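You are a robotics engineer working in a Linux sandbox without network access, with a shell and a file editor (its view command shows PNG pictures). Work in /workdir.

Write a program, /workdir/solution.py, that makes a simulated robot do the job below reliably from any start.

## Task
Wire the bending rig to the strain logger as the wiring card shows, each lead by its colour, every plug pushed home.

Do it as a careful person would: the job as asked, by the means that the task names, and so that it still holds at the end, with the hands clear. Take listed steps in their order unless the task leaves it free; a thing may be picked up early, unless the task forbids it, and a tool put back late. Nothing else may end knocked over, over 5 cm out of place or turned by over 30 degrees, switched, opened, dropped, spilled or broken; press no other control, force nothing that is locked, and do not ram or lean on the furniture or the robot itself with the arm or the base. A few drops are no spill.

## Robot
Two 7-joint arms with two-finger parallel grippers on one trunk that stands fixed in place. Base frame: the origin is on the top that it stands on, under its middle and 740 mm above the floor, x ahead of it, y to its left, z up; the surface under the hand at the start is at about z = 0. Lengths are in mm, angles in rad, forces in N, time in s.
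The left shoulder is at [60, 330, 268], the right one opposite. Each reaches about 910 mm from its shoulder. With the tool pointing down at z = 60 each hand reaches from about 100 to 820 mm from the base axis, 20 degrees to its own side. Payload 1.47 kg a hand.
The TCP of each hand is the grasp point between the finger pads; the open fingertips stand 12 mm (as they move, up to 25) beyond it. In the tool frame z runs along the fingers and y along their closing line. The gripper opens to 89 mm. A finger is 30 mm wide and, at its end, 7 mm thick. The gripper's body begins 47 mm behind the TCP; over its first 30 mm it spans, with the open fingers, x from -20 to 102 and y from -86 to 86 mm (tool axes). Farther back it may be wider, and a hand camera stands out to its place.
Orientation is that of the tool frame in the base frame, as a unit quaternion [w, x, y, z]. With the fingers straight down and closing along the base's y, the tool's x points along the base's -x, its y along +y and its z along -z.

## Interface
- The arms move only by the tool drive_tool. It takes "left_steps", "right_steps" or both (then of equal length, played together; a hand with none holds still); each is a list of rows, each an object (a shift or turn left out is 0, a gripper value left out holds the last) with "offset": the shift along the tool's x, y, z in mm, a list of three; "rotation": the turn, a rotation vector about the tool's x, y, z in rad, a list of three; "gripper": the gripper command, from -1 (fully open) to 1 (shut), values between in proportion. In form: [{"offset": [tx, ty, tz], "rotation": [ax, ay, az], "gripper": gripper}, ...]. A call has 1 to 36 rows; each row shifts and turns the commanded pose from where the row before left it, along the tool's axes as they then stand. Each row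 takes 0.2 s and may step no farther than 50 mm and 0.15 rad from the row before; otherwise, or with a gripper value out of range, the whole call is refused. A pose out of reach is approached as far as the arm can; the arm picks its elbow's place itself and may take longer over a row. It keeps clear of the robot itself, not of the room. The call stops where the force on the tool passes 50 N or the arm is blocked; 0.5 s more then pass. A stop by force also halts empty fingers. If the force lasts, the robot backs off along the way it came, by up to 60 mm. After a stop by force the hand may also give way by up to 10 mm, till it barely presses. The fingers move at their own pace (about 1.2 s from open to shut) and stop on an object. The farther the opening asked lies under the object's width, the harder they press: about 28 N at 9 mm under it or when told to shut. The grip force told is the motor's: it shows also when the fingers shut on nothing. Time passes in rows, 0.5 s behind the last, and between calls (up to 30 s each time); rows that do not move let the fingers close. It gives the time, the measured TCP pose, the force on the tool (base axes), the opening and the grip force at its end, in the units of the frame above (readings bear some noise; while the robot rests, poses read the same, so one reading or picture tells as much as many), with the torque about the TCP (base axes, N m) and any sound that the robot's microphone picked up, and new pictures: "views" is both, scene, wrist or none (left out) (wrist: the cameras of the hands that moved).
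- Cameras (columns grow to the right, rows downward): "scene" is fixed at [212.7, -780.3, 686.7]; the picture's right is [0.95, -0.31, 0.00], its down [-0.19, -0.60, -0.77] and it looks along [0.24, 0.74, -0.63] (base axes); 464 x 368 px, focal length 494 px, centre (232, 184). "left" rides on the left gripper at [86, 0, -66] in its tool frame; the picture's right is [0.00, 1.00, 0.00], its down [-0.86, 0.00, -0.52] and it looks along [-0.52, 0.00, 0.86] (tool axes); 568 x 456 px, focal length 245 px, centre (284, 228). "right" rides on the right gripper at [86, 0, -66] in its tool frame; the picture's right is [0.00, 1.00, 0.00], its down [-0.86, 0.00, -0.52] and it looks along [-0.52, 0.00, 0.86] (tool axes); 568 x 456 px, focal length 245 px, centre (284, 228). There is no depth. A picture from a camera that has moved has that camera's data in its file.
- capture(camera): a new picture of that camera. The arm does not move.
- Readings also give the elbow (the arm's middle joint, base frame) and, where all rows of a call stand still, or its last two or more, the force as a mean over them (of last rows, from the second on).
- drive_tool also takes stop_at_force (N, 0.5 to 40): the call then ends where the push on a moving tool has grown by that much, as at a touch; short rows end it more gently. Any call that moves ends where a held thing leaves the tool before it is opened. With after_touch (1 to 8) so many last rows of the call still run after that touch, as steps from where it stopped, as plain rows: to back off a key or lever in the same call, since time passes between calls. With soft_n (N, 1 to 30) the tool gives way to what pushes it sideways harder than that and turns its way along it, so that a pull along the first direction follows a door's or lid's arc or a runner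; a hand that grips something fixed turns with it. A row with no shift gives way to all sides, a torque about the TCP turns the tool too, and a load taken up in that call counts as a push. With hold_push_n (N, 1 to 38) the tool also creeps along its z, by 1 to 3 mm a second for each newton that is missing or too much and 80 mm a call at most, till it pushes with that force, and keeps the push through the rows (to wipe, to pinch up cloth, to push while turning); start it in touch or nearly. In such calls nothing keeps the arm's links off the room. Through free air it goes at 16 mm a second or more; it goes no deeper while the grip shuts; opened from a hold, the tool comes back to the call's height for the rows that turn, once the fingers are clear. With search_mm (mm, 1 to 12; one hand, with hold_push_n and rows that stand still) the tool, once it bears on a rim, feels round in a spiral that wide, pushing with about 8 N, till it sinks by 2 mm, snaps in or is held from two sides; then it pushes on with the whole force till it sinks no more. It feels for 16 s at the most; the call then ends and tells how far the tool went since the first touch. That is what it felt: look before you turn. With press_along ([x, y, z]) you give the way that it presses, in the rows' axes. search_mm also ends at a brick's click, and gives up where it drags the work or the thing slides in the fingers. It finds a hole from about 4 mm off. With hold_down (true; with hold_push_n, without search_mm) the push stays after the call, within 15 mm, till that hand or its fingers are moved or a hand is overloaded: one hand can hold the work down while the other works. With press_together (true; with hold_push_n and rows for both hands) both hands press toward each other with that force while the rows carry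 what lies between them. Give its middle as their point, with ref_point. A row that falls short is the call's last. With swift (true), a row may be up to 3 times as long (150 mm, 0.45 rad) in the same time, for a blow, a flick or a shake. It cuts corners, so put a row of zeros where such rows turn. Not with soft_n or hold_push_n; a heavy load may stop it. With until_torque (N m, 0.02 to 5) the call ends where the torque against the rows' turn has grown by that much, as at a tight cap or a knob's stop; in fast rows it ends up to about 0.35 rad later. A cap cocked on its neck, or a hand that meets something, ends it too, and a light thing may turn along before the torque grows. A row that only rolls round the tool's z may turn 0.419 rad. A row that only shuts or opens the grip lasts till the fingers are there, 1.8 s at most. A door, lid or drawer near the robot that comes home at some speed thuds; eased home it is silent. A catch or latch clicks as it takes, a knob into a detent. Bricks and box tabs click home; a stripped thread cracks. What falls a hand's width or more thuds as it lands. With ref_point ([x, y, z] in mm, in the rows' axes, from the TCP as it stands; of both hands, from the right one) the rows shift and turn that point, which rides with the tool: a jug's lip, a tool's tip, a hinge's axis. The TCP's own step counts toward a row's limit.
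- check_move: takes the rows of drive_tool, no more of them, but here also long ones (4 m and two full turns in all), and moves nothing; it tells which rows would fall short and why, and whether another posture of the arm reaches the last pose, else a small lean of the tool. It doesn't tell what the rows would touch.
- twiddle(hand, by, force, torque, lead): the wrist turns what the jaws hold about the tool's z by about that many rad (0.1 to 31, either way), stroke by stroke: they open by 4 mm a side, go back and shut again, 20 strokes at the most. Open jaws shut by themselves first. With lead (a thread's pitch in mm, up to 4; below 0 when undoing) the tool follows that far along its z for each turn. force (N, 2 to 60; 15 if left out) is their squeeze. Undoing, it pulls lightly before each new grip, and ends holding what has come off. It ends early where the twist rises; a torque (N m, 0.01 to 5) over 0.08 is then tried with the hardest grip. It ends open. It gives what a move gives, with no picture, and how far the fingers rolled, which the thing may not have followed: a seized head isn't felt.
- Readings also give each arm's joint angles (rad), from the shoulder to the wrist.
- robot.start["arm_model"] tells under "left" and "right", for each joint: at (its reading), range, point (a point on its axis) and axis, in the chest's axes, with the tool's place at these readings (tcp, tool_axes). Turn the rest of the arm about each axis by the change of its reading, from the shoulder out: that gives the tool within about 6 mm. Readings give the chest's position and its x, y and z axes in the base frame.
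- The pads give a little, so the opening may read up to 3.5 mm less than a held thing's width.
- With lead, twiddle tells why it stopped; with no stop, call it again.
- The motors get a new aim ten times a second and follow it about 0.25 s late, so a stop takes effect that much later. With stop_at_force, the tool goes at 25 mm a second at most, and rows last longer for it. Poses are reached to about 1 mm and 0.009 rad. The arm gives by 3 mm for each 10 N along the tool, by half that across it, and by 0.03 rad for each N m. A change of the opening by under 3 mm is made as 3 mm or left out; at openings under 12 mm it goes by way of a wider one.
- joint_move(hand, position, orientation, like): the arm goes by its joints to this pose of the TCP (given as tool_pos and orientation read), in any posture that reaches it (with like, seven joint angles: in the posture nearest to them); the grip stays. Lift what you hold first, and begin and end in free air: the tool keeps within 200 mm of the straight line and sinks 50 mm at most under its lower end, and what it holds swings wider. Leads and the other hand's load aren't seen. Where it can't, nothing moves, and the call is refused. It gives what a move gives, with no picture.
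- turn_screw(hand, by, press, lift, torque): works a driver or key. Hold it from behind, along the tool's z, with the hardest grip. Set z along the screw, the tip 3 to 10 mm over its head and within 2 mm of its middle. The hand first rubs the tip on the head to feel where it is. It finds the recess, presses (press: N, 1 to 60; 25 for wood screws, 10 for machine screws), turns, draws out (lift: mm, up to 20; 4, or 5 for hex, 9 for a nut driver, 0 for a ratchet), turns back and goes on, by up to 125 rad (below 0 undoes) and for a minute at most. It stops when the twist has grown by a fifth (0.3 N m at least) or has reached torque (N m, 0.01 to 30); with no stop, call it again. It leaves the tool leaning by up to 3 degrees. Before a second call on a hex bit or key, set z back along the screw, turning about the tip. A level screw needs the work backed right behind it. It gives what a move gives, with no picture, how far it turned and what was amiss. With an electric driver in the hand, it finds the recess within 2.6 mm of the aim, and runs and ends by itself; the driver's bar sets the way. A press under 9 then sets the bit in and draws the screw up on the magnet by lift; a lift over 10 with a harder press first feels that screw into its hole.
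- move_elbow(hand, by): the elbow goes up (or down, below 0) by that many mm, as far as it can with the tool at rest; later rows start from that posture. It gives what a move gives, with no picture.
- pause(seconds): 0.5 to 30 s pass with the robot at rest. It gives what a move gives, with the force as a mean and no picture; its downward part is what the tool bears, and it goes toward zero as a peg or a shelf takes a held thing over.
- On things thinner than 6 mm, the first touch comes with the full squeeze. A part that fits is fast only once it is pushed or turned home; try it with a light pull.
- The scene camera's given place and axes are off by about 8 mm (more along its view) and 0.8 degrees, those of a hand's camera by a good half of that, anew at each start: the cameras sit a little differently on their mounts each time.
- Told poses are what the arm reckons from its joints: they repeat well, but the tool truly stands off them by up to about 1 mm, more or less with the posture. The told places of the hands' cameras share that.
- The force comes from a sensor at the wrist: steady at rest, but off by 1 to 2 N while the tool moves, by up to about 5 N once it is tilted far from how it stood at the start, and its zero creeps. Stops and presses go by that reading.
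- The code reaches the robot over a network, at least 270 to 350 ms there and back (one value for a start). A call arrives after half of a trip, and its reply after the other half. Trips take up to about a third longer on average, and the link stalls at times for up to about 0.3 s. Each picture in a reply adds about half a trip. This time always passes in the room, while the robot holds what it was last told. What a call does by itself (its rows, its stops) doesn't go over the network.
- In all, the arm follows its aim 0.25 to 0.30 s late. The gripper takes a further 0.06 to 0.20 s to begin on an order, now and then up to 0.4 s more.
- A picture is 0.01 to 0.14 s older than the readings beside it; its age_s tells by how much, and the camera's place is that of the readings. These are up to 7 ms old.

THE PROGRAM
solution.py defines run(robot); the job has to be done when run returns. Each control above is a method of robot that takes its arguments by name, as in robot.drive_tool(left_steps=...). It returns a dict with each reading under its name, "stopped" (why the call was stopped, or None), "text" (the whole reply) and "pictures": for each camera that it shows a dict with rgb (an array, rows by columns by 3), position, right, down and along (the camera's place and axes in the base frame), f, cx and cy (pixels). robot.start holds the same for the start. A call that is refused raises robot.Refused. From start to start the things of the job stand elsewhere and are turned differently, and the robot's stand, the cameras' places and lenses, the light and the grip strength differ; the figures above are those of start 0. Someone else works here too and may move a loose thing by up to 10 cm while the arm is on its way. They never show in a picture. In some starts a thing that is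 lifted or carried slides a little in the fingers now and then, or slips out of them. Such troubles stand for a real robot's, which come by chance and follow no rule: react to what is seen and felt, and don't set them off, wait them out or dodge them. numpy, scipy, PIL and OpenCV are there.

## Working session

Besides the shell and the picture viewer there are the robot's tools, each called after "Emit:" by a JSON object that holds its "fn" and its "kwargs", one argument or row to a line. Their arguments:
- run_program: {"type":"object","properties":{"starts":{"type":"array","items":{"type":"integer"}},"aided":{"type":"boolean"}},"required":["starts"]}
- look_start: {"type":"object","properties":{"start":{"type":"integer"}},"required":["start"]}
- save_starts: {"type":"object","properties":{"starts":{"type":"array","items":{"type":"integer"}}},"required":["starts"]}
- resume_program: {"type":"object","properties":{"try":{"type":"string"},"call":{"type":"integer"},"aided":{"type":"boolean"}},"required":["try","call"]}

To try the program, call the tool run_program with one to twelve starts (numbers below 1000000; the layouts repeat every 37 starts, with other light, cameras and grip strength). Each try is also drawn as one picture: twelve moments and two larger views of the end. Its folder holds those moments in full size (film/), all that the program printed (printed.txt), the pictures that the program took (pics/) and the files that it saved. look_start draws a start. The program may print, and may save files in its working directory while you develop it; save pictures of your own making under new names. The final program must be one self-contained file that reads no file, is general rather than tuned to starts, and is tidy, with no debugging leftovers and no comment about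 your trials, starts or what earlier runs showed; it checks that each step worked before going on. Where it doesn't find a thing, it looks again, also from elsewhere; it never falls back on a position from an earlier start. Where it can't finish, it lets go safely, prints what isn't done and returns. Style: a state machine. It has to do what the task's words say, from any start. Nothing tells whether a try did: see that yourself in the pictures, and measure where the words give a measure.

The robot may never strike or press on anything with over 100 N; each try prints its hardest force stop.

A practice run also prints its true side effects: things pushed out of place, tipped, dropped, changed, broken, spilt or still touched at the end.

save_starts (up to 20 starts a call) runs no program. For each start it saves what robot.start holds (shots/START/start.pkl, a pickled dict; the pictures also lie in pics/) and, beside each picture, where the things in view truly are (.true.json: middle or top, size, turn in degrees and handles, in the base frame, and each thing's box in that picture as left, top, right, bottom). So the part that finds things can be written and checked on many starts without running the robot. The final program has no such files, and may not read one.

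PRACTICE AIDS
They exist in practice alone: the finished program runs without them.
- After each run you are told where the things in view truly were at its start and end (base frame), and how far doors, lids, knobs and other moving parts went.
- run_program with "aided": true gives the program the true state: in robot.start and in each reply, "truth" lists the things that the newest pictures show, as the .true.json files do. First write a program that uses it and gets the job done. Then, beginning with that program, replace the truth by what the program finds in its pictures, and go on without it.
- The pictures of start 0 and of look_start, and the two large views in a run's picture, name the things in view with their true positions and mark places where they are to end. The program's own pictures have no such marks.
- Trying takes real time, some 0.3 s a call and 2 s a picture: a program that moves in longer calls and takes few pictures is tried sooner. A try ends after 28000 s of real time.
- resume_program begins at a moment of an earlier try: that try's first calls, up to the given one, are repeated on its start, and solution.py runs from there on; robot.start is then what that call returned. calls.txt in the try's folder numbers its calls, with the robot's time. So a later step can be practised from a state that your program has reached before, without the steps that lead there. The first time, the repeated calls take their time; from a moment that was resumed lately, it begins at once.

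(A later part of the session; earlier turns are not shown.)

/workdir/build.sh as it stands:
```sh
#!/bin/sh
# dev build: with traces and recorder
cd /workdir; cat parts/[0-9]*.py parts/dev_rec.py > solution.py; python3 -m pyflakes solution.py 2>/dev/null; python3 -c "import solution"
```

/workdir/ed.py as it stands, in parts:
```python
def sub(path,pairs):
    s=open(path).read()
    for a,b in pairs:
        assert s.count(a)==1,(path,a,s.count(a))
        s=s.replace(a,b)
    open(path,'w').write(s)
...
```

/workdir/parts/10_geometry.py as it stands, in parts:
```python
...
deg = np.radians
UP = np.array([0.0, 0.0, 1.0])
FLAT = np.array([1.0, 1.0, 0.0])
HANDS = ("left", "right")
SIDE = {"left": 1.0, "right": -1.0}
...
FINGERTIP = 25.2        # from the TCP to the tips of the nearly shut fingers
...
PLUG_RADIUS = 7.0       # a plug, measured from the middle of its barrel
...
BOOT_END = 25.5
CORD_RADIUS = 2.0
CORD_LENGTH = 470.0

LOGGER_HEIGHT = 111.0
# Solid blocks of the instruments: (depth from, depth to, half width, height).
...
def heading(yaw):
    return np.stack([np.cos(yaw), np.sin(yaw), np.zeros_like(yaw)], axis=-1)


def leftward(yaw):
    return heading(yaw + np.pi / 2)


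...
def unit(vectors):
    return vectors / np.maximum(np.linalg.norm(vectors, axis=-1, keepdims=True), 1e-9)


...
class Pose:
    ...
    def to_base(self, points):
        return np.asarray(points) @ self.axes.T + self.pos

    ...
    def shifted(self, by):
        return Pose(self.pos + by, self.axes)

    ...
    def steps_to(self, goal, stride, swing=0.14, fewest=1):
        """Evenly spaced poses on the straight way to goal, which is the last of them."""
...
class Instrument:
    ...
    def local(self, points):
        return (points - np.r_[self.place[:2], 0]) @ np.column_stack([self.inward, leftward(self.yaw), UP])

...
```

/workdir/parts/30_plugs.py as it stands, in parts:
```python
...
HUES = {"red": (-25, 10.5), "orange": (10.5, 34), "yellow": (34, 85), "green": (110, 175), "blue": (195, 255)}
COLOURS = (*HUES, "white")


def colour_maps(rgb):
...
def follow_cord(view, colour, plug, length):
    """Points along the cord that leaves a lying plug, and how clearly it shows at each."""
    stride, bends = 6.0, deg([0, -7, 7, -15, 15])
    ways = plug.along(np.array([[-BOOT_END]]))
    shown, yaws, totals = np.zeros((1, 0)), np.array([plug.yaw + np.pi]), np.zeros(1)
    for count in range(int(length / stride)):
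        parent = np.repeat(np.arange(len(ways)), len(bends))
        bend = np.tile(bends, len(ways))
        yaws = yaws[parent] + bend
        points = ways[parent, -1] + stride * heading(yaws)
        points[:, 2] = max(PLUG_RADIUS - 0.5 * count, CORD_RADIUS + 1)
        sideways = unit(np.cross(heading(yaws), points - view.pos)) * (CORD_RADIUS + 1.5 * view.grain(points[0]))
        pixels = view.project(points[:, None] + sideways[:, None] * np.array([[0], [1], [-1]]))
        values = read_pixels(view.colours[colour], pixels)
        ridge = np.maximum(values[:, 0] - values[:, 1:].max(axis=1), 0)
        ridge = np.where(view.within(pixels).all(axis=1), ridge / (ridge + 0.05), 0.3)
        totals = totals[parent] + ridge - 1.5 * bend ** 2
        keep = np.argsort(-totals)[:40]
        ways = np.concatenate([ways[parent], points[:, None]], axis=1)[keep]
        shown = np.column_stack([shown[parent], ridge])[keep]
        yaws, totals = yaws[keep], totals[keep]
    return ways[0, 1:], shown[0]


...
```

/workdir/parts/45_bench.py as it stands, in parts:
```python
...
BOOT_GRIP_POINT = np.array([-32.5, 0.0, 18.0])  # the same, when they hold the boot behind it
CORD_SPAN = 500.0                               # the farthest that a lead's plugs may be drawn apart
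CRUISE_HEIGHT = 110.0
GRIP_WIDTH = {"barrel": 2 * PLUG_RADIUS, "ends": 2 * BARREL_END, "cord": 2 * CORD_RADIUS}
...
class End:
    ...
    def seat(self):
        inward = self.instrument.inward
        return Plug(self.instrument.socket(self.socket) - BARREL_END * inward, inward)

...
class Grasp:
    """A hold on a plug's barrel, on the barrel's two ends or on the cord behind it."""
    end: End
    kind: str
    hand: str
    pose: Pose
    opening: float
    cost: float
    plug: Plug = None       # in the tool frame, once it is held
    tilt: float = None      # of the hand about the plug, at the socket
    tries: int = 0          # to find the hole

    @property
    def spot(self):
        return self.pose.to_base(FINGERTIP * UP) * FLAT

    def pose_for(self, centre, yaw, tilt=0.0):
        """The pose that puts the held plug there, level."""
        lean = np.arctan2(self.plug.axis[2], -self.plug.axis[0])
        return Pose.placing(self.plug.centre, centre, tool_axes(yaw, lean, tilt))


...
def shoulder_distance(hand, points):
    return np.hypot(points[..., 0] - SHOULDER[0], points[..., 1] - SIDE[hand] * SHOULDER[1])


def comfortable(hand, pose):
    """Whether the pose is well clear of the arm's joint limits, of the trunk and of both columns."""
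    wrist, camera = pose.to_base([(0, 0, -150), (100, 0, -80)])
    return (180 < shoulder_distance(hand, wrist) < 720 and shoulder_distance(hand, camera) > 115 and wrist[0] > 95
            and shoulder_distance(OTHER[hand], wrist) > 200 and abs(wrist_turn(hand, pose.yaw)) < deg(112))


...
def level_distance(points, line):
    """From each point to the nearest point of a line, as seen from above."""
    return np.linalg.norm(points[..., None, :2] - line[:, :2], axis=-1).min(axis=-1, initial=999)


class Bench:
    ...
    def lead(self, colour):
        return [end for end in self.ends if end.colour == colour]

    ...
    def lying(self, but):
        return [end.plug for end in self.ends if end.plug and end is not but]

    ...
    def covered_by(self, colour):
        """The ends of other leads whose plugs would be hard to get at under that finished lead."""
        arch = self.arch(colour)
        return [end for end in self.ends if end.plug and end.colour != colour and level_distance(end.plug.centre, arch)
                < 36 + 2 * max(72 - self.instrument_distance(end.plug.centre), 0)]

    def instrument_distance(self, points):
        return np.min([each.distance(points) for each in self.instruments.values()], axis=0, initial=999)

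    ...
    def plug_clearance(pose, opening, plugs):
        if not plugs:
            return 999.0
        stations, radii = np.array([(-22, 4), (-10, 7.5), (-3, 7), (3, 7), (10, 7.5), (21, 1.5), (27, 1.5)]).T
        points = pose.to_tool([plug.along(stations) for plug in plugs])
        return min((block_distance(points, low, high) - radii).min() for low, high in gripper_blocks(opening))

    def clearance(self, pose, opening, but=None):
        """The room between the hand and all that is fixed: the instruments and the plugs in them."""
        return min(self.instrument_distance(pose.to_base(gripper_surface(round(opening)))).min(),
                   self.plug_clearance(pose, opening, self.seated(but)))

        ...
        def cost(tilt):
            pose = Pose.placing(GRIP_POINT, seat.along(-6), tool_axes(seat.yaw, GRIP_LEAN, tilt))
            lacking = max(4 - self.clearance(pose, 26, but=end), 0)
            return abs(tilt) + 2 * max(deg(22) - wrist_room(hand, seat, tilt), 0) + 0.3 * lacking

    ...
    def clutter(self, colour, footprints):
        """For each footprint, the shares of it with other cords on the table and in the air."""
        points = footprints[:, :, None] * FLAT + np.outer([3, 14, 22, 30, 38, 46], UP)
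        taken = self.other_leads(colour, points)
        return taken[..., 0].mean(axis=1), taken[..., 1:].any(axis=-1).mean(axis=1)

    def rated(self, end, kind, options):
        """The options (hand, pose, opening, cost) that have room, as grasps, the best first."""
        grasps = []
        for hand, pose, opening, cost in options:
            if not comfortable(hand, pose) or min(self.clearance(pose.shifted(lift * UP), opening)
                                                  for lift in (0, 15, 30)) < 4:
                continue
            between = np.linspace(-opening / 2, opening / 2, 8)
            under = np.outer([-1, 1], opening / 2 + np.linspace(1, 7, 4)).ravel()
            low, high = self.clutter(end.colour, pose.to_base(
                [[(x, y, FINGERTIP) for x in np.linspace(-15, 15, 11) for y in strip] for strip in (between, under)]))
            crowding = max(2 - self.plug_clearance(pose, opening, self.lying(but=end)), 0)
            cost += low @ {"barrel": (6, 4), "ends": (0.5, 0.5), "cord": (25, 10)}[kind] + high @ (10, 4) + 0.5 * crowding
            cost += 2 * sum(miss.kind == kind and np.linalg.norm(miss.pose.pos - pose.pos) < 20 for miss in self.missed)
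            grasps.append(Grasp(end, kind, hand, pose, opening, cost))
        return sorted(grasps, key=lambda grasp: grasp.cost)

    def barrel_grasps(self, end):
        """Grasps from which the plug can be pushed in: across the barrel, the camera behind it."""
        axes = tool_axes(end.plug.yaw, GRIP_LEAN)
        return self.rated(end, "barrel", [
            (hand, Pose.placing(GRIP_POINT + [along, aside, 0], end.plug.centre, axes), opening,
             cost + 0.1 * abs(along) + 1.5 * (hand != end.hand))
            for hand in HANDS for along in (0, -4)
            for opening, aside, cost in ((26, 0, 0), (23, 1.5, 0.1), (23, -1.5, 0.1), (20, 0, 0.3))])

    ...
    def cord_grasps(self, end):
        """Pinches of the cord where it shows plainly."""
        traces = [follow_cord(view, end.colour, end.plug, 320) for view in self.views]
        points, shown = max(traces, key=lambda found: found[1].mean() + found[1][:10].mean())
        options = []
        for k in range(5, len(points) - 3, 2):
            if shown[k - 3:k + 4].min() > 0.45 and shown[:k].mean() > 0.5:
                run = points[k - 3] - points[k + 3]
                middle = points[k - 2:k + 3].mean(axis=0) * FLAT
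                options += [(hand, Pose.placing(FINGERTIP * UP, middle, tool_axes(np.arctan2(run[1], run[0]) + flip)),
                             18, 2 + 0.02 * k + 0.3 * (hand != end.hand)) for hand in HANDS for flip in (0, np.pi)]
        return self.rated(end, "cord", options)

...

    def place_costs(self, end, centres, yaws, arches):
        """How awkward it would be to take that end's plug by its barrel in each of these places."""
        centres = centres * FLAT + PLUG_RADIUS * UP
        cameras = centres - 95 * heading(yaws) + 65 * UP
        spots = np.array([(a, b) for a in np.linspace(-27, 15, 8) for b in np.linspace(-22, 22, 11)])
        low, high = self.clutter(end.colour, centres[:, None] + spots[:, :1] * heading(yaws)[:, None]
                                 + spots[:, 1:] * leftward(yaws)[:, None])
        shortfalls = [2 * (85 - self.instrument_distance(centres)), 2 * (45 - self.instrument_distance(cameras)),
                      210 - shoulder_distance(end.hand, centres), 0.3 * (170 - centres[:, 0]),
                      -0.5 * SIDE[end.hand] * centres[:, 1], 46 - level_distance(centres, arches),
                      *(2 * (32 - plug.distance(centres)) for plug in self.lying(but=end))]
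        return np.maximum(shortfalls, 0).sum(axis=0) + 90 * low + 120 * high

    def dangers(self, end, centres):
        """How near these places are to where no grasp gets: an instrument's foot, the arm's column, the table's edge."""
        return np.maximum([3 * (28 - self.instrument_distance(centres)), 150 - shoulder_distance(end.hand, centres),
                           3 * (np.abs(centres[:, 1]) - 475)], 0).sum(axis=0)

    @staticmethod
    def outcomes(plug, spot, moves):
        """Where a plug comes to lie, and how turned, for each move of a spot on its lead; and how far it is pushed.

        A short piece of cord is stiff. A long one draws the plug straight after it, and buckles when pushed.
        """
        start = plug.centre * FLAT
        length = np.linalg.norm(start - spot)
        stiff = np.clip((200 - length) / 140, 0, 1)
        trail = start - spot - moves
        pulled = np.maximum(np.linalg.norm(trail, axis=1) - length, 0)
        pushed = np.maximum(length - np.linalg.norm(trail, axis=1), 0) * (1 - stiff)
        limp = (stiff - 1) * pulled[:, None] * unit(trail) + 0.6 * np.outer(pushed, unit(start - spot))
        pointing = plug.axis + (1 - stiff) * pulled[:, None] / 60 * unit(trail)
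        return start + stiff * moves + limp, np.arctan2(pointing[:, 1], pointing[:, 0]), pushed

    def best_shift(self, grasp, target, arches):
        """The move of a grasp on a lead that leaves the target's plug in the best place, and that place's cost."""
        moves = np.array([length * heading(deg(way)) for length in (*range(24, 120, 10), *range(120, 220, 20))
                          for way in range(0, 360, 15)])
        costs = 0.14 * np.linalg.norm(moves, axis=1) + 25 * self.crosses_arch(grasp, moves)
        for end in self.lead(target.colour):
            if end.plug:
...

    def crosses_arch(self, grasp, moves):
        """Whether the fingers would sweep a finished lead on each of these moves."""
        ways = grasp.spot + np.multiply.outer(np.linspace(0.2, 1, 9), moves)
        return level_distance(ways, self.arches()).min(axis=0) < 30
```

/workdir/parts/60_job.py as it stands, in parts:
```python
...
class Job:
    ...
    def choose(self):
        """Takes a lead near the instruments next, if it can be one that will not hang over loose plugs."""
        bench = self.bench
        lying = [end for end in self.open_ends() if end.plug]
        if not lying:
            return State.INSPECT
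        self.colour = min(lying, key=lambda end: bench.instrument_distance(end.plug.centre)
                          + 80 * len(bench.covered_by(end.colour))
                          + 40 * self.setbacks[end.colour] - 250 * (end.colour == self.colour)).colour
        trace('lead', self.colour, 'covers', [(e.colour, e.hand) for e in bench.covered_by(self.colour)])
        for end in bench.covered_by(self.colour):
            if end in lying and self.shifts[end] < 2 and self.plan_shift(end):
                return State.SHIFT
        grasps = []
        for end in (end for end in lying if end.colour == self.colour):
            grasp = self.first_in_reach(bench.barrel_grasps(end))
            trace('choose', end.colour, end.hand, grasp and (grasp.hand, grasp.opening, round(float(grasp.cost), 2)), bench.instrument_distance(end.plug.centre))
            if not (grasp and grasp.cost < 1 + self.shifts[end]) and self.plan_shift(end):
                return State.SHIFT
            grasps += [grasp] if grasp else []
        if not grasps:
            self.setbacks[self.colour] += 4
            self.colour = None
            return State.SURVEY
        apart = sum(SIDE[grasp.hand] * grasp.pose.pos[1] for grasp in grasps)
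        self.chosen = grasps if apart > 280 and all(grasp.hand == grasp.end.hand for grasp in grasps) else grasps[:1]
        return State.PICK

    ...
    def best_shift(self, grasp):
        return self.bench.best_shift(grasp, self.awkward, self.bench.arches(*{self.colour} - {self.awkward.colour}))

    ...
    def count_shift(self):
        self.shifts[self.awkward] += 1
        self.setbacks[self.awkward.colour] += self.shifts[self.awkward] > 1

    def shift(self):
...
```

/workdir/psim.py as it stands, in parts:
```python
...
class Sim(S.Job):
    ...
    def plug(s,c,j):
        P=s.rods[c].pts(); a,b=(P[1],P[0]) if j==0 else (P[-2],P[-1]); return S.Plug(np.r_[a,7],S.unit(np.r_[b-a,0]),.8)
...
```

```bash
cd /workdir && cp -r parts tmp/parts_020 && python3 - <<'E'
from ed import *
sub('parts/10_geometry.py',[("CORD_LENGTH = 470.0\n","CORD_LENGTH = 470.0\nLEAD_LENGTH = 530.0     # from the middle of one plug to that of the other\n")])
sub('parts/45_bench.py',[
("""    cost: float
    plug: Plug = None       # in the tool""","""    cost: float
    behind: float = 0.0     # how far along the lead from the plug's middle
    plug: Plug = None       # in the tool"""),
("18, 2 + 0.02 * k + 0.3 * (hand != end.hand)) for hand in HANDS for flip in (0, np.pi)]",
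 "18, 2 + 0.02 * k + 0.3 * (hand != end.hand), BOOT_END + (k + 1) * CORD_STRIDE)\n                            for hand in HANDS for flip in (0, np.pi)]"),
])
between('parts/45_bench.py','    def rated(self','    def barrel_grasps','''    def rated(self, end, kind, options):
        """The options (hand, pose, opening, cost, ...) that have room, as grasps, the best first."""
        grasps, arches = [], self.arches()
        for hand, pose, opening, cost, *more in options:
            if not comfortable(hand, pose) or min(self.clearance(pose.shifted(lift * UP), opening)
                                                  for lift in (0, 15, 30)) < 4:
                continue
            between = np.linspace(-opening / 2, opening / 2, 8)
            under = np.outer([-1, 1], opening / 2 + np.linspace(1, 7, 4)).ravel()
            low, high = self.clutter(end.colour, pose.to_base(
                [[(x, y, FINGERTIP) for x in np.linspace(-15, 15, 11) for y in strip] for strip in (between, under)]))
            tangle = low @ {"barrel": (6, 4), "ends": (0.5, 0.5), "cord": (25, 10)}[kind] + high @ (10, 4)
            cost += tangle * (2.5 if level_distance(pose.pos, arches) < 45 else 1)
            cost += 0.5 * max(2 - self.plug_clearance(pose, opening, self.lying(but=end)), 0)
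            cost += 2 * sum(miss.kind == kind and np.linalg.norm(miss.pose.pos - pose.pos) < 20 for miss in self.missed)
            grasps.append(Grasp(end, kind, hand, pose, opening, cost, *more))
        return sorted(grasps, key=lambda grasp: grasp.cost)

''')
between('parts/45_bench.py','    def place_costs(self','    def crosses_arch','''    def place_costs(self, end, centres, yaws, arches):
        """How awkward it would be to take that end's plug by its barrel in each of these places."""
        centres = centres * FLAT + PLUG_RADIUS * UP
        cameras = centres - 95 * heading(yaws) + 65 * UP
        spots = np.array([(a, b) for a in np.linspace(-27, 15, 8) for b in np.linspace(-22, 22, 11)])
        low, high = self.clutter(end.colour, centres[:, None] + spots[:, :1] * heading(yaws)[:, None]
                                 + spots[:, 1:] * leftward(yaws)[:, None])
        shortfalls = [2 * (85 - self.instrument_distance(centres)), 2 * (45 - self.instrument_distance(cameras)),
                      0.3 * (70 + end.instrument.local(centres)[:, 0]),
                      210 - shoulder_distance(end.hand, centres), 0.3 * (170 - centres[:, 0]),
                      -0.5 * SIDE[end.hand] * centres[:, 1], 46 - level_distance(centres, arches),
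                      *(2 * (32 - plug.distance(centres)) for plug in self.lying(but=end))]
        return np.maximum(shortfalls, 0).sum(axis=0) + 90 * low + 120 * high

    def dangers(self, end, centres):
        """How near these places are to where no grasp gets: an instrument's foot, the robot, the table's edge."""
        return np.maximum([3 * (28 - self.instrument_distance(centres)), 165 - shoulder_distance(end.hand, centres),
                           115 - centres[:, 0], 3 * (np.abs(centres[:, 1]) - 475)], 0).sum(axis=0)

    def awkwardness(self, end):
        centres = end.plug.centre[None]
        return (self.place_costs(end, centres, np.array([end.plug.yaw]), self.arches()) + self.dangers(end, centres))[0]

    @staticmethod
    def outcomes(end, grasp, moves):
        """Where that end's plug comes to lie, and how turned, for each move of a grasp; and how far it is pushed.

        A short piece of cord is stiff. A long one draws the plug after it once taut, and pushes it only if straight.
        """
        start = end.plug.centre * FLAT
        distance = np.linalg.norm(start - grasp.spot)
        length = max(grasp.behind if end is grasp.end else LEAD_LENGTH - grasp.behind, distance)
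        stiff = np.clip((200 - length) / 170, 0, 1)
        trail = start - grasp.spot - moves
        pulled = np.maximum(np.linalg.norm(trail, axis=1) - length, 0) * (1 - stiff)
        pushed = np.maximum(distance - np.linalg.norm(trail, axis=1), 0) * (1 - stiff)
        shove = 0.6 * np.exp((distance - length) / 25) * unit(start - grasp.spot)
        pointing = end.plug.axis + pulled[:, None] / 60 * unit(trail)
        return (start + stiff * moves - pulled[:, None] * unit(trail) + np.outer(pushed, shove),
                np.arctan2(pointing[:, 1], pointing[:, 0]), pushed)

    def best_shift(self, grasp, target, coming):
        """The move of a grasp on a lead that leaves the target's plug in the best place, and that place's cost.

        coming is the colour of the lead that is to be plugged in next.
        """
        moves = np.array([length * heading(deg(way)) for length in (*range(24, 120, 10), *range(130, 290, 20))
                          for way in range(0, 360, 12)])
        costs = 0.14 * np.linalg.norm(moves, axis=1) + 25 * self.crosses_arch(grasp, moves)
        sure = later = self.arches()
        if coming != target.colour:
            sure, later = self.arches(coming), self.arches(*set(COLOURS) - {target.colour})
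        for end in self.lead(target.colour):
            if end.plug:
                centres, yaws, pushed = self.outcomes(end, grasp, moves)
                awkward = self.place_costs(end, centres, yaws, sure) + P_LATER * np.maximum(46 - level_distance(centres, later), 0)
                costs += awkward if end is target else P_PW * np.minimum(awkward, P_PCAP)
                costs += P_PUSH * pushed + self.dangers(end, centres)
            elif end.socketed:
                spans = np.linalg.norm(grasp.spot + [0 * UP, *moves] - end.seat().centre, axis=1)
                costs[spans[1:] > max(LEAD_LENGTH - 60 - grasp.behind, spans[0])] = np.inf
        for k in np.argsort(costs)[:np.isfinite(costs).sum()]:
            if all(comfortable(grasp.hand, pose) and self.clearance(pose, grasp.opening) > 4
                   for pose in grasp.pose.steps_to(grasp.pose.shifted(moves[k]), 30)):
                return moves[k], costs[k]
        return 0 * UP, np.inf

''')
sub('parts/45_bench.py',[("CORD_SPAN = 500.0                               # the farthest that a lead's plugs may be drawn apart\n","P_LATER, P_PW, P_PCAP, P_PUSH, P_COVER, P_COL = 0.4, 0.5, 60, 0.2, 80, 0\n")])
sub('parts/30_plugs.py',[("    stride, bends = 6.0, deg([0, -7, 7, -15, 15])","    bends = deg([0, -7, 7, -15, 15])"),("int(length / stride)","int(length / CORD_STRIDE)"),("+ stride * heading(yaws)","+ CORD_STRIDE * heading(yaws)"),
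('COLOURS = (*HUES, "white")\n','COLOURS = (*HUES, "white")\nCORD_STRIDE = 6.0       # between the points of a traced cord\n')])
sub('parts/60_job.py',[("self.bench.best_shift(grasp, self.awkward, self.bench.arches(*{self.colour} - {self.awkward.colour}))","self.bench.best_shift(grasp, self.awkward, self.colour)"),
("""        self.shifts[self.awkward] += 1
        self.setbacks[self.awkward.colour] += self.shifts[self.awkward] > 1
""","""        self.shifts[self.awkward, self.colour] += 1
        self.setbacks[self.colour] += self.shifts[self.awkward, self.colour] > 2
"""),
("if end in lying and self.shifts[end] < 2 and","if end in lying and self.shifts[end, self.colour] < 3 and"),
("for end in (end for end in lying if end.colour == self.colour):","for end in sorted((end for end in lying if end.colour == self.colour), key=bench.awkwardness, reverse=True):"),
("grasp.cost < 1 + self.shifts[end])","grasp.cost < 1 + self.shifts[end, self.colour])"),
("+ 80 * len(bench.covered_by(end.colour))","+ P_COVER * len(bench.covered_by(end.colour)) - P_COL * max(180 - shoulder_distance(end.hand, end.plug.centre), 0)"),
])
sub('psim.py',[("V=False\n","V=False\nfor kv in os.environ.get('P','').split(): setattr(S,'P_'+kv.split('=')[0],float(kv.split('=')[1]))\n")])
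E
time python3 psim.py 80
```

```text
{'shift': 457, 'ends': 403, 'late': 324, 'cord': 54, 'under': 3, 'dirtyshift': 3, 'costly': np.int64(5), 'dirty': 2, 'single': 1}
undone []
single [60]
dirty [60, 77]
costly [41, 49, 60, 77]
under [5, 60, 77]
dirtyshift [39, 43, 57]
many [(60, 22)]
real	4m13.862s
user	7m50.192s
sys	0m5.448s
```

```bash
cd /workdir && L=32 python3 psim.py v 60
```

```text
(60, Counter({'shift': 22, 'ends': 19, 'late': 19, 'cord': 3, 'costly': np.int64(2), 'dirty': 1, 'under': 1, 'single': 1}))
```

View /workdir/tmp/m.png

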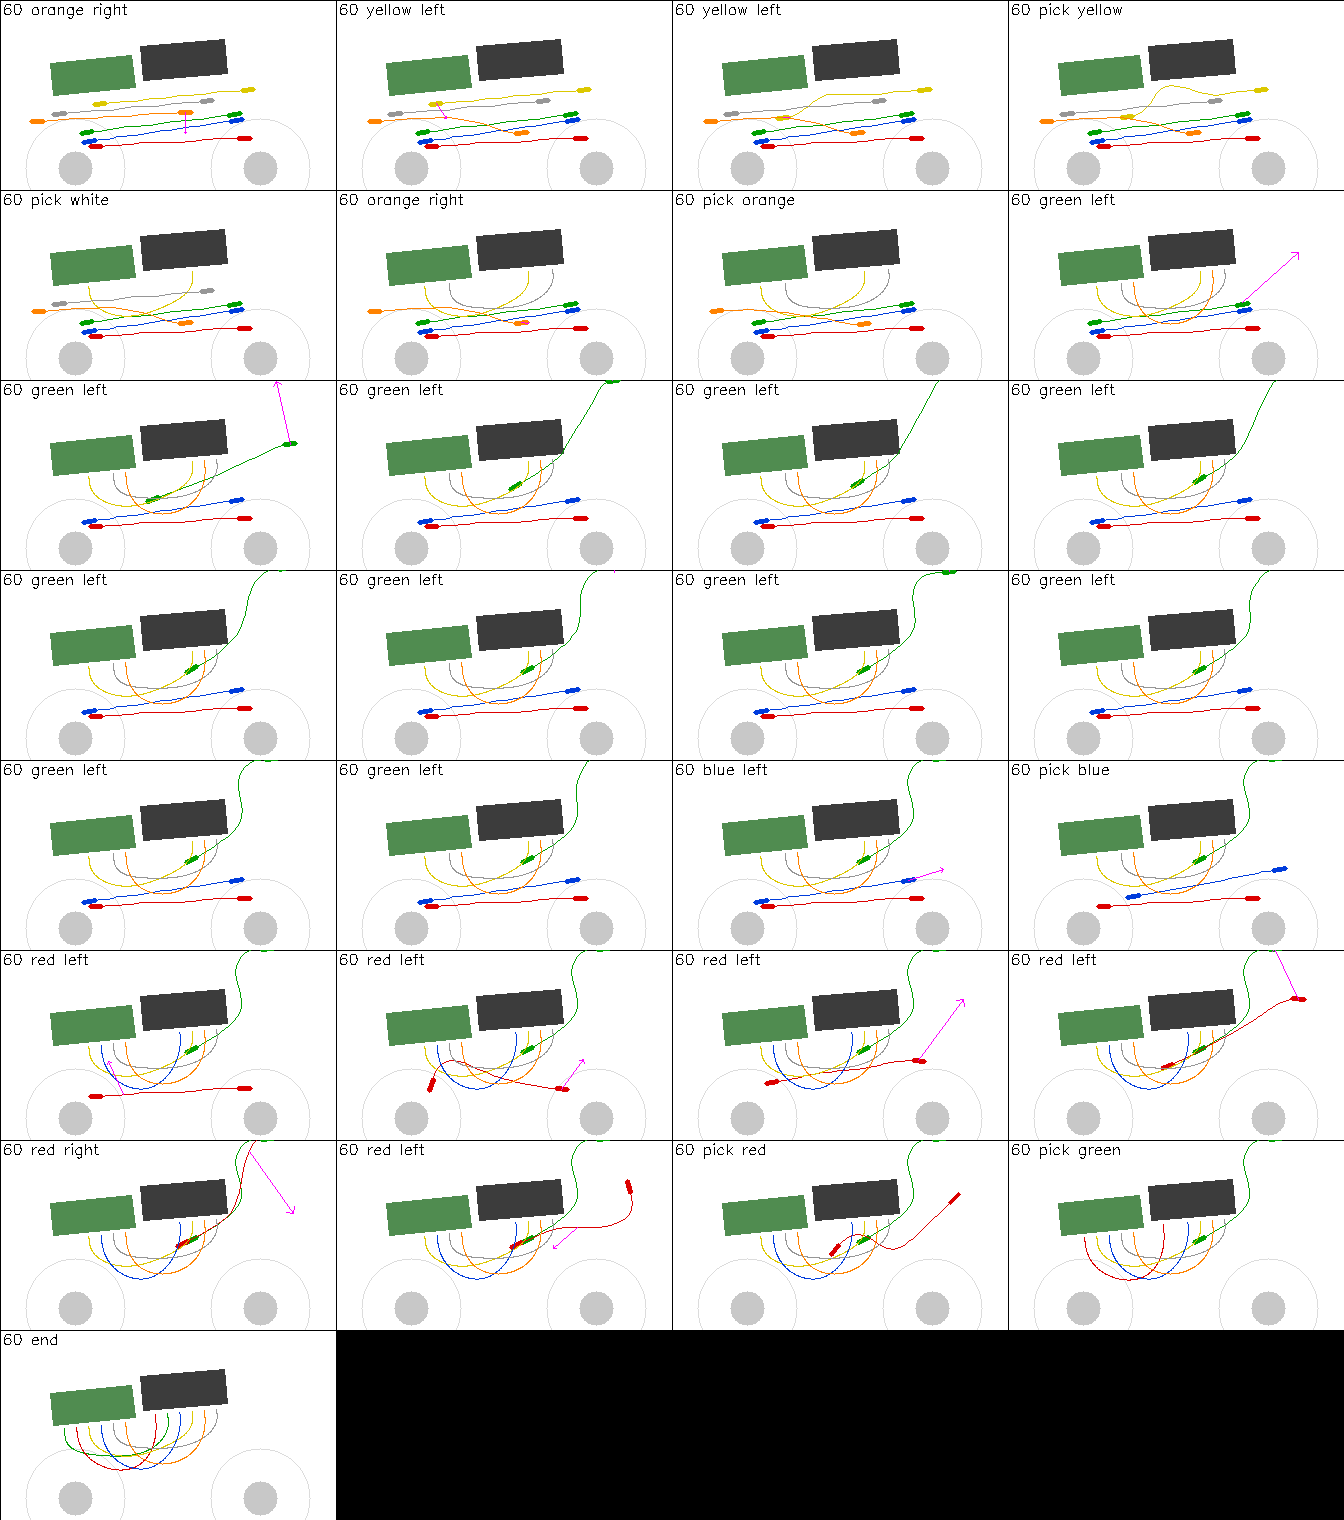

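```bash
cd /workdir && ./build.sh && wc -l parts/*.py solution.py && cat parts/45_bench.py
```

```text
   180 parts/10_geometry.py
   266 parts/20_view.py
   233 parts/30_plugs.py
    93 parts/40_card.py
   306 parts/45_bench.py
   147 parts/50_arms.py
   614 parts/60_job.py
    24 parts/dev_col.py
    49 parts/dev_collect.py
    26 parts/dev_ins.py
    17 parts/dev_ins2.py
    22 parts/dev_reach.py
    43 parts/dev_rec.py
    27 parts/dev_wig.py
  1882 solution.py
  3929 total


# ---------------------------------------------------------------- planning

GRIP_LEAN = deg(4)                              # keeps the hand's body off the logger
GRIP_POINT = np.array([-7.0, 0.0, 20.0])        # where the barrel's middle sits in the fingers
BOOT_GRIP_POINT = np.array([-32.5, 0.0, 18.0])  # the same, when they hold the boot behind it
P_LATER, P_PW, P_PCAP, P_PUSH, P_COVER, P_COL = 0.4, 0.5, 60, 0.2, 80, 0
CRUISE_HEIGHT = 110.0
GRIP_WIDTH = {"barrel": 2 * PLUG_RADIUS, "ends": 2 * BARREL_END, "cord": 2 * CORD_RADIUS}


@dataclass(eq=False)
class End:
    """One end of a lead and the socket that it belongs in."""
    colour: str
    instrument: Instrument
    socket: int
    hand: str               # the one on the instrument's side
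    socketed: bool = False  # its pin is in the socket
    home: bool = False      # and it is pushed all the way
    plug: Plug = None       # where it was last seen lying

    def seat(self):
        inward = self.instrument.inward
        return Plug(self.instrument.socket(self.socket) - BARREL_END * inward, inward)

    def gap(self, centre):
        """How far a plug with its middle there is from being home."""
        return (self.seat().centre - centre) @ self.instrument.inward


@dataclass(eq=False)
class Grasp:
    """A hold on a plug's barrel, on the barrel's two ends or on the cord behind it."""
    end: End
    kind: str
    hand: str
    pose: Pose
    opening: float
    cost: float
    behind: float = 0.0     # how far along the lead from the plug's middle
    plug: Plug = None       # in the tool frame, once it is held
    tilt: float = None      # of the hand about the plug, at the socket
    tries: int = 0          # to find the hole

    @property
    def spot(self):
        return self.pose.to_base(FINGERTIP * UP) * FLAT

    def pose_for(self, centre, yaw, tilt=0.0):
        """The pose that puts the held plug there, level."""
        lean = np.arctan2(self.plug.axis[2], -self.plug.axis[0])
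        return Pose.placing(self.plug.centre, centre, tool_axes(yaw, lean, tilt))


def wrist_turn(hand, yaw):
    """The tool's yaw, counted from the middle of what that wrist can turn."""
    return wrap(yaw - SIDE[hand] * np.pi / 2)


def shoulder_distance(hand, points):
    return np.hypot(points[..., 0] - SHOULDER[0], points[..., 1] - SIDE[hand] * SHOULDER[1])


def comfortable(hand, pose):
    """Whether the pose is well clear of the arm's joint limits, of the trunk and of both columns."""
    wrist, camera = pose.to_base([(0, 0, -150), (100, 0, -80)])
    return (180 < shoulder_distance(hand, wrist) < 720 and shoulder_distance(hand, camera) > 115 and wrist[0] > 95
            and shoulder_distance(OTHER[hand], wrist) > 200 and abs(wrist_turn(hand, pose.yaw)) < deg(112))


def wrist_room(hand, seat, tilt):
    """About how far the last joint is from its stop, which it meets when the hand points away from the shoulder."""
    bearing = np.arctan2(seat.centre[1] - SIDE[hand] * SHOULDER[1], seat.centre[0] - SHOULDER[0])
    return SIDE[hand] * (seat.yaw - bearing - 2 * tilt)


def level_distance(points, line):
    """From each point to the nearest point of a line, as seen from above."""
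    return np.linalg.norm(points[..., None, :2] - line[:, :2], axis=-1).min(axis=-1, initial=999)


class Bench:
    """What is known of the things on the table, and the choice of grasps and places among them."""

    def __init__(self):
        self.instruments = {}
        self.ends = []
        self.views = []
        self.missed = []    # grasps that did not work

    def lead(self, colour):
        return [end for end in self.ends if end.colour == colour]

    def partner(self, end):
        return next(other for other in self.lead(end.colour) if other is not end)

    def seated(self, but=None):
        return [end.seat() for end in self.ends if end.socketed and end is not but]

    def lying(self, but):
        return [end.plug for end in self.ends if end.plug and end is not but]

    def free_sockets(self, instrument):
        return [end.socket for end in self.ends if end.instrument is instrument and not end.socketed]

    def solids(self):
        return ([block for each in self.instruments.values() for block in each.corners()]
                + [plug.corners() for plug in self.seated()])

    def in_place(self, instrument):
        """Whether any of the latest views shows the instrument's labels or its plugs where they should be."""
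        ends = [end for end in self.ends if end.instrument is instrument and end.socketed]
        return any(track(view, replace(instrument), self.free_sockets(instrument))
                   or 2 * sum(bool(socketed_plug(view, end.colour, end.seat())) for end in ends) > len(ends)
                   for view in self.views)

    def arch(self, colour):
        """Points along the bow that a lead makes in front of the instruments once both its plugs are in."""
        a, b = (end.seat() for end in self.lead(colour))
        t = np.linspace(0, 1, 50)
        blend = np.column_stack([(1 - t) ** 3, 3 * t * (1 - t) ** 2, 3 * t * t * (1 - t), t ** 3])
        for reach in range(40, 400, 10):
            bow = blend @ [*a.along([-BOOT_END, -reach]), *b.along([-reach, -BOOT_END])]
            if np.linalg.norm(np.diff(bow, axis=0), axis=1).sum() > CORD_LENGTH - 10:
                break
        return np.array([a.centre, *bow, b.centre])

    def arches(self, *coming):
        """The bows of the finished leads and of those in the coming colours."""
        return np.reshape([self.arch(colour) for colour in COLOURS
                           if colour in coming or all(end.socketed for end in self.lead(colour))], (-1, 3))

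    def covered_by(self, colour):
        """The ends of other leads whose plugs would be hard to get at under that finished lead."""
        arch = self.arch(colour)
        return [end for end in self.ends if end.plug and end.colour != colour and level_distance(end.plug.centre, arch)
                < 36 + 2 * max(72 - self.instrument_distance(end.plug.centre), 0)]

    def instrument_distance(self, points):
        return np.min([each.distance(points) for each in self.instruments.values()], axis=0, initial=999)

    @staticmethod
    def plug_clearance(pose, opening, plugs):
        if not plugs:
            return 999.0
        stations, radii = np.array([(-22, 4), (-10, 7.5), (-3, 7), (3, 7), (10, 7.5), (21, 1.5), (27, 1.5)]).T
        points = pose.to_tool([plug.along(stations) for plug in plugs])
        return min((block_distance(points, low, high) - radii).min() for low, high in gripper_blocks(opening))

    def clearance(self, pose, opening, but=None):
        """The room between the hand and all that is fixed: the instruments and the plugs in them."""
        return min(self.instrument_distance(pose.to_base(gripper_surface(round(opening)))).min(),
                   self.plug_clearance(pose, opening, self.seated(but)))

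    def tilts(self, end, hand):
        """Tilts of the hand at that end's socket, the best for its wrist and the other instrument's corner first."""
        seat = end.seat()

        def cost(tilt):
            pose = Pose.placing(GRIP_POINT, seat.along(-6), tool_axes(seat.yaw, GRIP_LEAN, tilt))
            lacking = max(4 - self.clearance(pose, 26, but=end), 0)
            return abs(tilt) + 2 * max(deg(22) - wrist_room(hand, seat, tilt), 0) + 0.3 * lacking

        return sorted(deg(np.arange(-25, 26, 5)), key=cost)

    # ------------------------------------------------------------ grasps

    def other_leads(self, colour, points):
        """Whether every view that shows a point has a lead of another colour there."""
        taken, shown = np.ones(points.shape[:-1], bool), np.zeros(points.shape[:-1], bool)
        for view in self.views:
            visible = view.sample(view.unhidden, points) > 0.99
            taken &= (view.sample(view.other_leads[colour], points) > 0.3) | ~visible
            shown |= visible
        return taken & shown

    def clutter(self, colour, footprints):
        """For each footprint, the shares of it with other cords on the table and in the air."""
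        points = footprints[:, :, None] * FLAT + np.outer([3, 14, 22, 30, 38, 46], UP)
        taken = self.other_leads(colour, points)
        return taken[..., 0].mean(axis=1), taken[..., 1:].any(axis=-1).mean(axis=1)

    def rated(self, end, kind, options):
        """The options (hand, pose, opening, cost, ...) that have room, as grasps, the best first."""
        grasps, arches = [], self.arches()
        for hand, pose, opening, cost, *more in options:
            if not comfortable(hand, pose) or min(self.clearance(pose.shifted(lift * UP), opening)
                                                  for lift in (0, 15, 30)) < 4:
                continue
            between = np.linspace(-opening / 2, opening / 2, 8)
            under = np.outer([-1, 1], opening / 2 + np.linspace(1, 7, 4)).ravel()
            low, high = self.clutter(end.colour, pose.to_base(
                [[(x, y, FINGERTIP) for x in np.linspace(-15, 15, 11) for y in strip] for strip in (between, under)]))
            tangle = low @ {"barrel": (6, 4), "ends": (0.5, 0.5), "cord": (25, 10)}[kind] + high @ (10, 4)
            cost += tangle * (2.5 if level_distance(pose.pos, arches) < 45 else 1)
            cost += 0.5 * max(2 - self.plug_clearance(pose, opening, self.lying(but=end)), 0)
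            cost += 2 * sum(miss.kind == kind and np.linalg.norm(miss.pose.pos - pose.pos) < 20 for miss in self.missed)
            grasps.append(Grasp(end, kind, hand, pose, opening, cost, *more))
        return sorted(grasps, key=lambda grasp: grasp.cost)

    def barrel_grasps(self, end):
        """Grasps from which the plug can be pushed in: across the barrel, the camera behind it."""
        axes = tool_axes(end.plug.yaw, GRIP_LEAN)
        return self.rated(end, "barrel", [
            (hand, Pose.placing(GRIP_POINT + [along, aside, 0], end.plug.centre, axes), opening,
             cost + 0.1 * abs(along) + 1.5 * (hand != end.hand))
            for hand in HANDS for along in (0, -4)
            for opening, aside, cost in ((26, 0, 0), (23, 1.5, 0.1), (23, -1.5, 0.1), (20, 0, 0.3))])

    def end_grasps(self, end):
        """Grasps along the plug, for which the hand needs little room beside it."""
        return self.rated(end, "ends", [
            (hand, Pose.placing(np.array([aside, 0, FINGERTIP + 1]), end.plug.centre,
                                tool_axes(end.plug.yaw + way * np.pi / 2, deg(lean))), 42,
             1 + 0.03 * abs(lean) + 0.05 * abs(aside) + (hand != end.hand))
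            for hand in HANDS for way in (1, -1) for lean in (0, 12, 24, -12) for aside in (0, -6)])

    def cord_grasps(self, end):
        """Pinches of the cord where it shows plainly."""
        traces = [follow_cord(view, end.colour, end.plug, 320) for view in self.views]
        points, shown = max(traces, key=lambda found: found[1].mean() + found[1][:10].mean())
        options = []
        for k in range(5, len(points) - 3, 2):
            if shown[k - 3:k + 4].min() > 0.45 and shown[:k].mean() > 0.5:
                run = points[k - 3] - points[k + 3]
                middle = points[k - 2:k + 3].mean(axis=0) * FLAT
                options += [(hand, Pose.placing(FINGERTIP * UP, middle, tool_axes(np.arctan2(run[1], run[0]) + flip)),
                             18, 2 + 0.02 * k + 0.3 * (hand != end.hand), BOOT_END + (k + 1) * CORD_STRIDE)
                            for hand in HANDS for flip in (0, np.pi)]
        return self.rated(end, "cord", options)

    # ------------------------------------------------------------ places

    def place_costs(self, end, centres, yaws, arches):
        """How awkward it would be to take that end's plug by its barrel in each of these places."""
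        centres = centres * FLAT + PLUG_RADIUS * UP
        cameras = centres - 95 * heading(yaws) + 65 * UP
        spots = np.array([(a, b) for a in np.linspace(-27, 15, 8) for b in np.linspace(-22, 22, 11)])
        low, high = self.clutter(end.colour, centres[:, None] + spots[:, :1] * heading(yaws)[:, None]
                                 + spots[:, 1:] * leftward(yaws)[:, None])
        shortfalls = [2 * (85 - self.instrument_distance(centres)), 2 * (45 - self.instrument_distance(cameras)),
                      0.3 * (70 + end.instrument.local(centres)[:, 0]),
                      210 - shoulder_distance(end.hand, centres), 0.3 * (170 - centres[:, 0]),
                      -0.5 * SIDE[end.hand] * centres[:, 1], 46 - level_distance(centres, arches),
                      *(2 * (32 - plug.distance(centres)) for plug in self.lying(but=end))]
        return np.maximum(shortfalls, 0).sum(axis=0) + 90 * low + 120 * high

    def dangers(self, end, centres):
        """How near these places are to where no grasp gets: an instrument's foot, the robot, the table's edge."""
        return np.maximum([3 * (28 - self.instrument_distance(centres)), 165 - shoulder_distance(end.hand, centres),
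                           115 - centres[:, 0], 3 * (np.abs(centres[:, 1]) - 475)], 0).sum(axis=0)

    def awkwardness(self, end):
        centres = end.plug.centre[None]
        return (self.place_costs(end, centres, np.array([end.plug.yaw]), self.arches()) + self.dangers(end, centres))[0]

    @staticmethod
    def outcomes(end, grasp, moves):
        """Where that end's plug comes to lie, and how turned, for each move of a grasp; and how far it is pushed.

        A short piece of cord is stiff. A long one draws the plug after it once taut, and pushes it only if straight.
        """
        start = end.plug.centre * FLAT
        distance = np.linalg.norm(start - grasp.spot)
        length = max(grasp.behind if end is grasp.end else LEAD_LENGTH - grasp.behind, distance)
        stiff = np.clip((200 - length) / 170, 0, 1)
        trail = start - grasp.spot - moves
        pulled = np.maximum(np.linalg.norm(trail, axis=1) - length, 0) * (1 - stiff)
        pushed = np.maximum(distance - np.linalg.norm(trail, axis=1), 0) * (1 - stiff)
        shove = 0.6 * np.exp((distance - length) / 25) * unit(start - grasp.spot)
        pointing = end.plug.axis + pulled[:, None] / 60 * unit(trail)
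        return (start + stiff * moves - pulled[:, None] * unit(trail) + np.outer(pushed, shove),
                np.arctan2(pointing[:, 1], pointing[:, 0]), pushed)

    def best_shift(self, grasp, target, coming):
        """The move of a grasp on a lead that leaves the target's plug in the best place, and that place's cost.

        coming is the colour of the lead that is to be plugged in next.
        """
        moves = np.array([length * heading(deg(way)) for length in (*range(24, 120, 10), *range(130, 290, 20))
                          for way in range(0, 360, 12)])
        costs = 0.14 * np.linalg.norm(moves, axis=1) + 25 * self.crosses_arch(grasp, moves)
        sure = later = self.arches()
        if coming != target.colour:
            sure, later = self.arches(coming), self.arches(*set(COLOURS) - {target.colour})
        for end in self.lead(target.colour):
            if end.plug:
                centres, yaws, pushed = self.outcomes(end, grasp, moves)
                awkward = self.place_costs(end, centres, yaws, sure) + P_LATER * np.maximum(46 - level_distance(centres, later), 0)
                costs += awkward if end is target else P_PW * np.minimum(awkward, P_PCAP)
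                costs += P_PUSH * pushed + self.dangers(end, centres)
            elif end.socketed:
                spans = np.linalg.norm(grasp.spot + [0 * UP, *moves] - end.seat().centre, axis=1)
                costs[spans[1:] > max(LEAD_LENGTH - 60 - grasp.behind, spans[0])] = np.inf
        for k in np.argsort(costs)[:np.isfinite(costs).sum()]:
            if all(comfortable(grasp.hand, pose) and self.clearance(pose, grasp.opening) > 4
                   for pose in grasp.pose.steps_to(grasp.pose.shifted(moves[k]), 30)):
                return moves[k], costs[k]
        return 0 * UP, np.inf

    def crosses_arch(self, grasp, moves):
        """Whether the fingers would sweep a finished lead on each of these moves."""
        ways = grasp.spot + np.multiply.outer(np.linspace(0.2, 1, 9), moves)
        return level_distance(ways, self.arches()).min(axis=0) < 30
```

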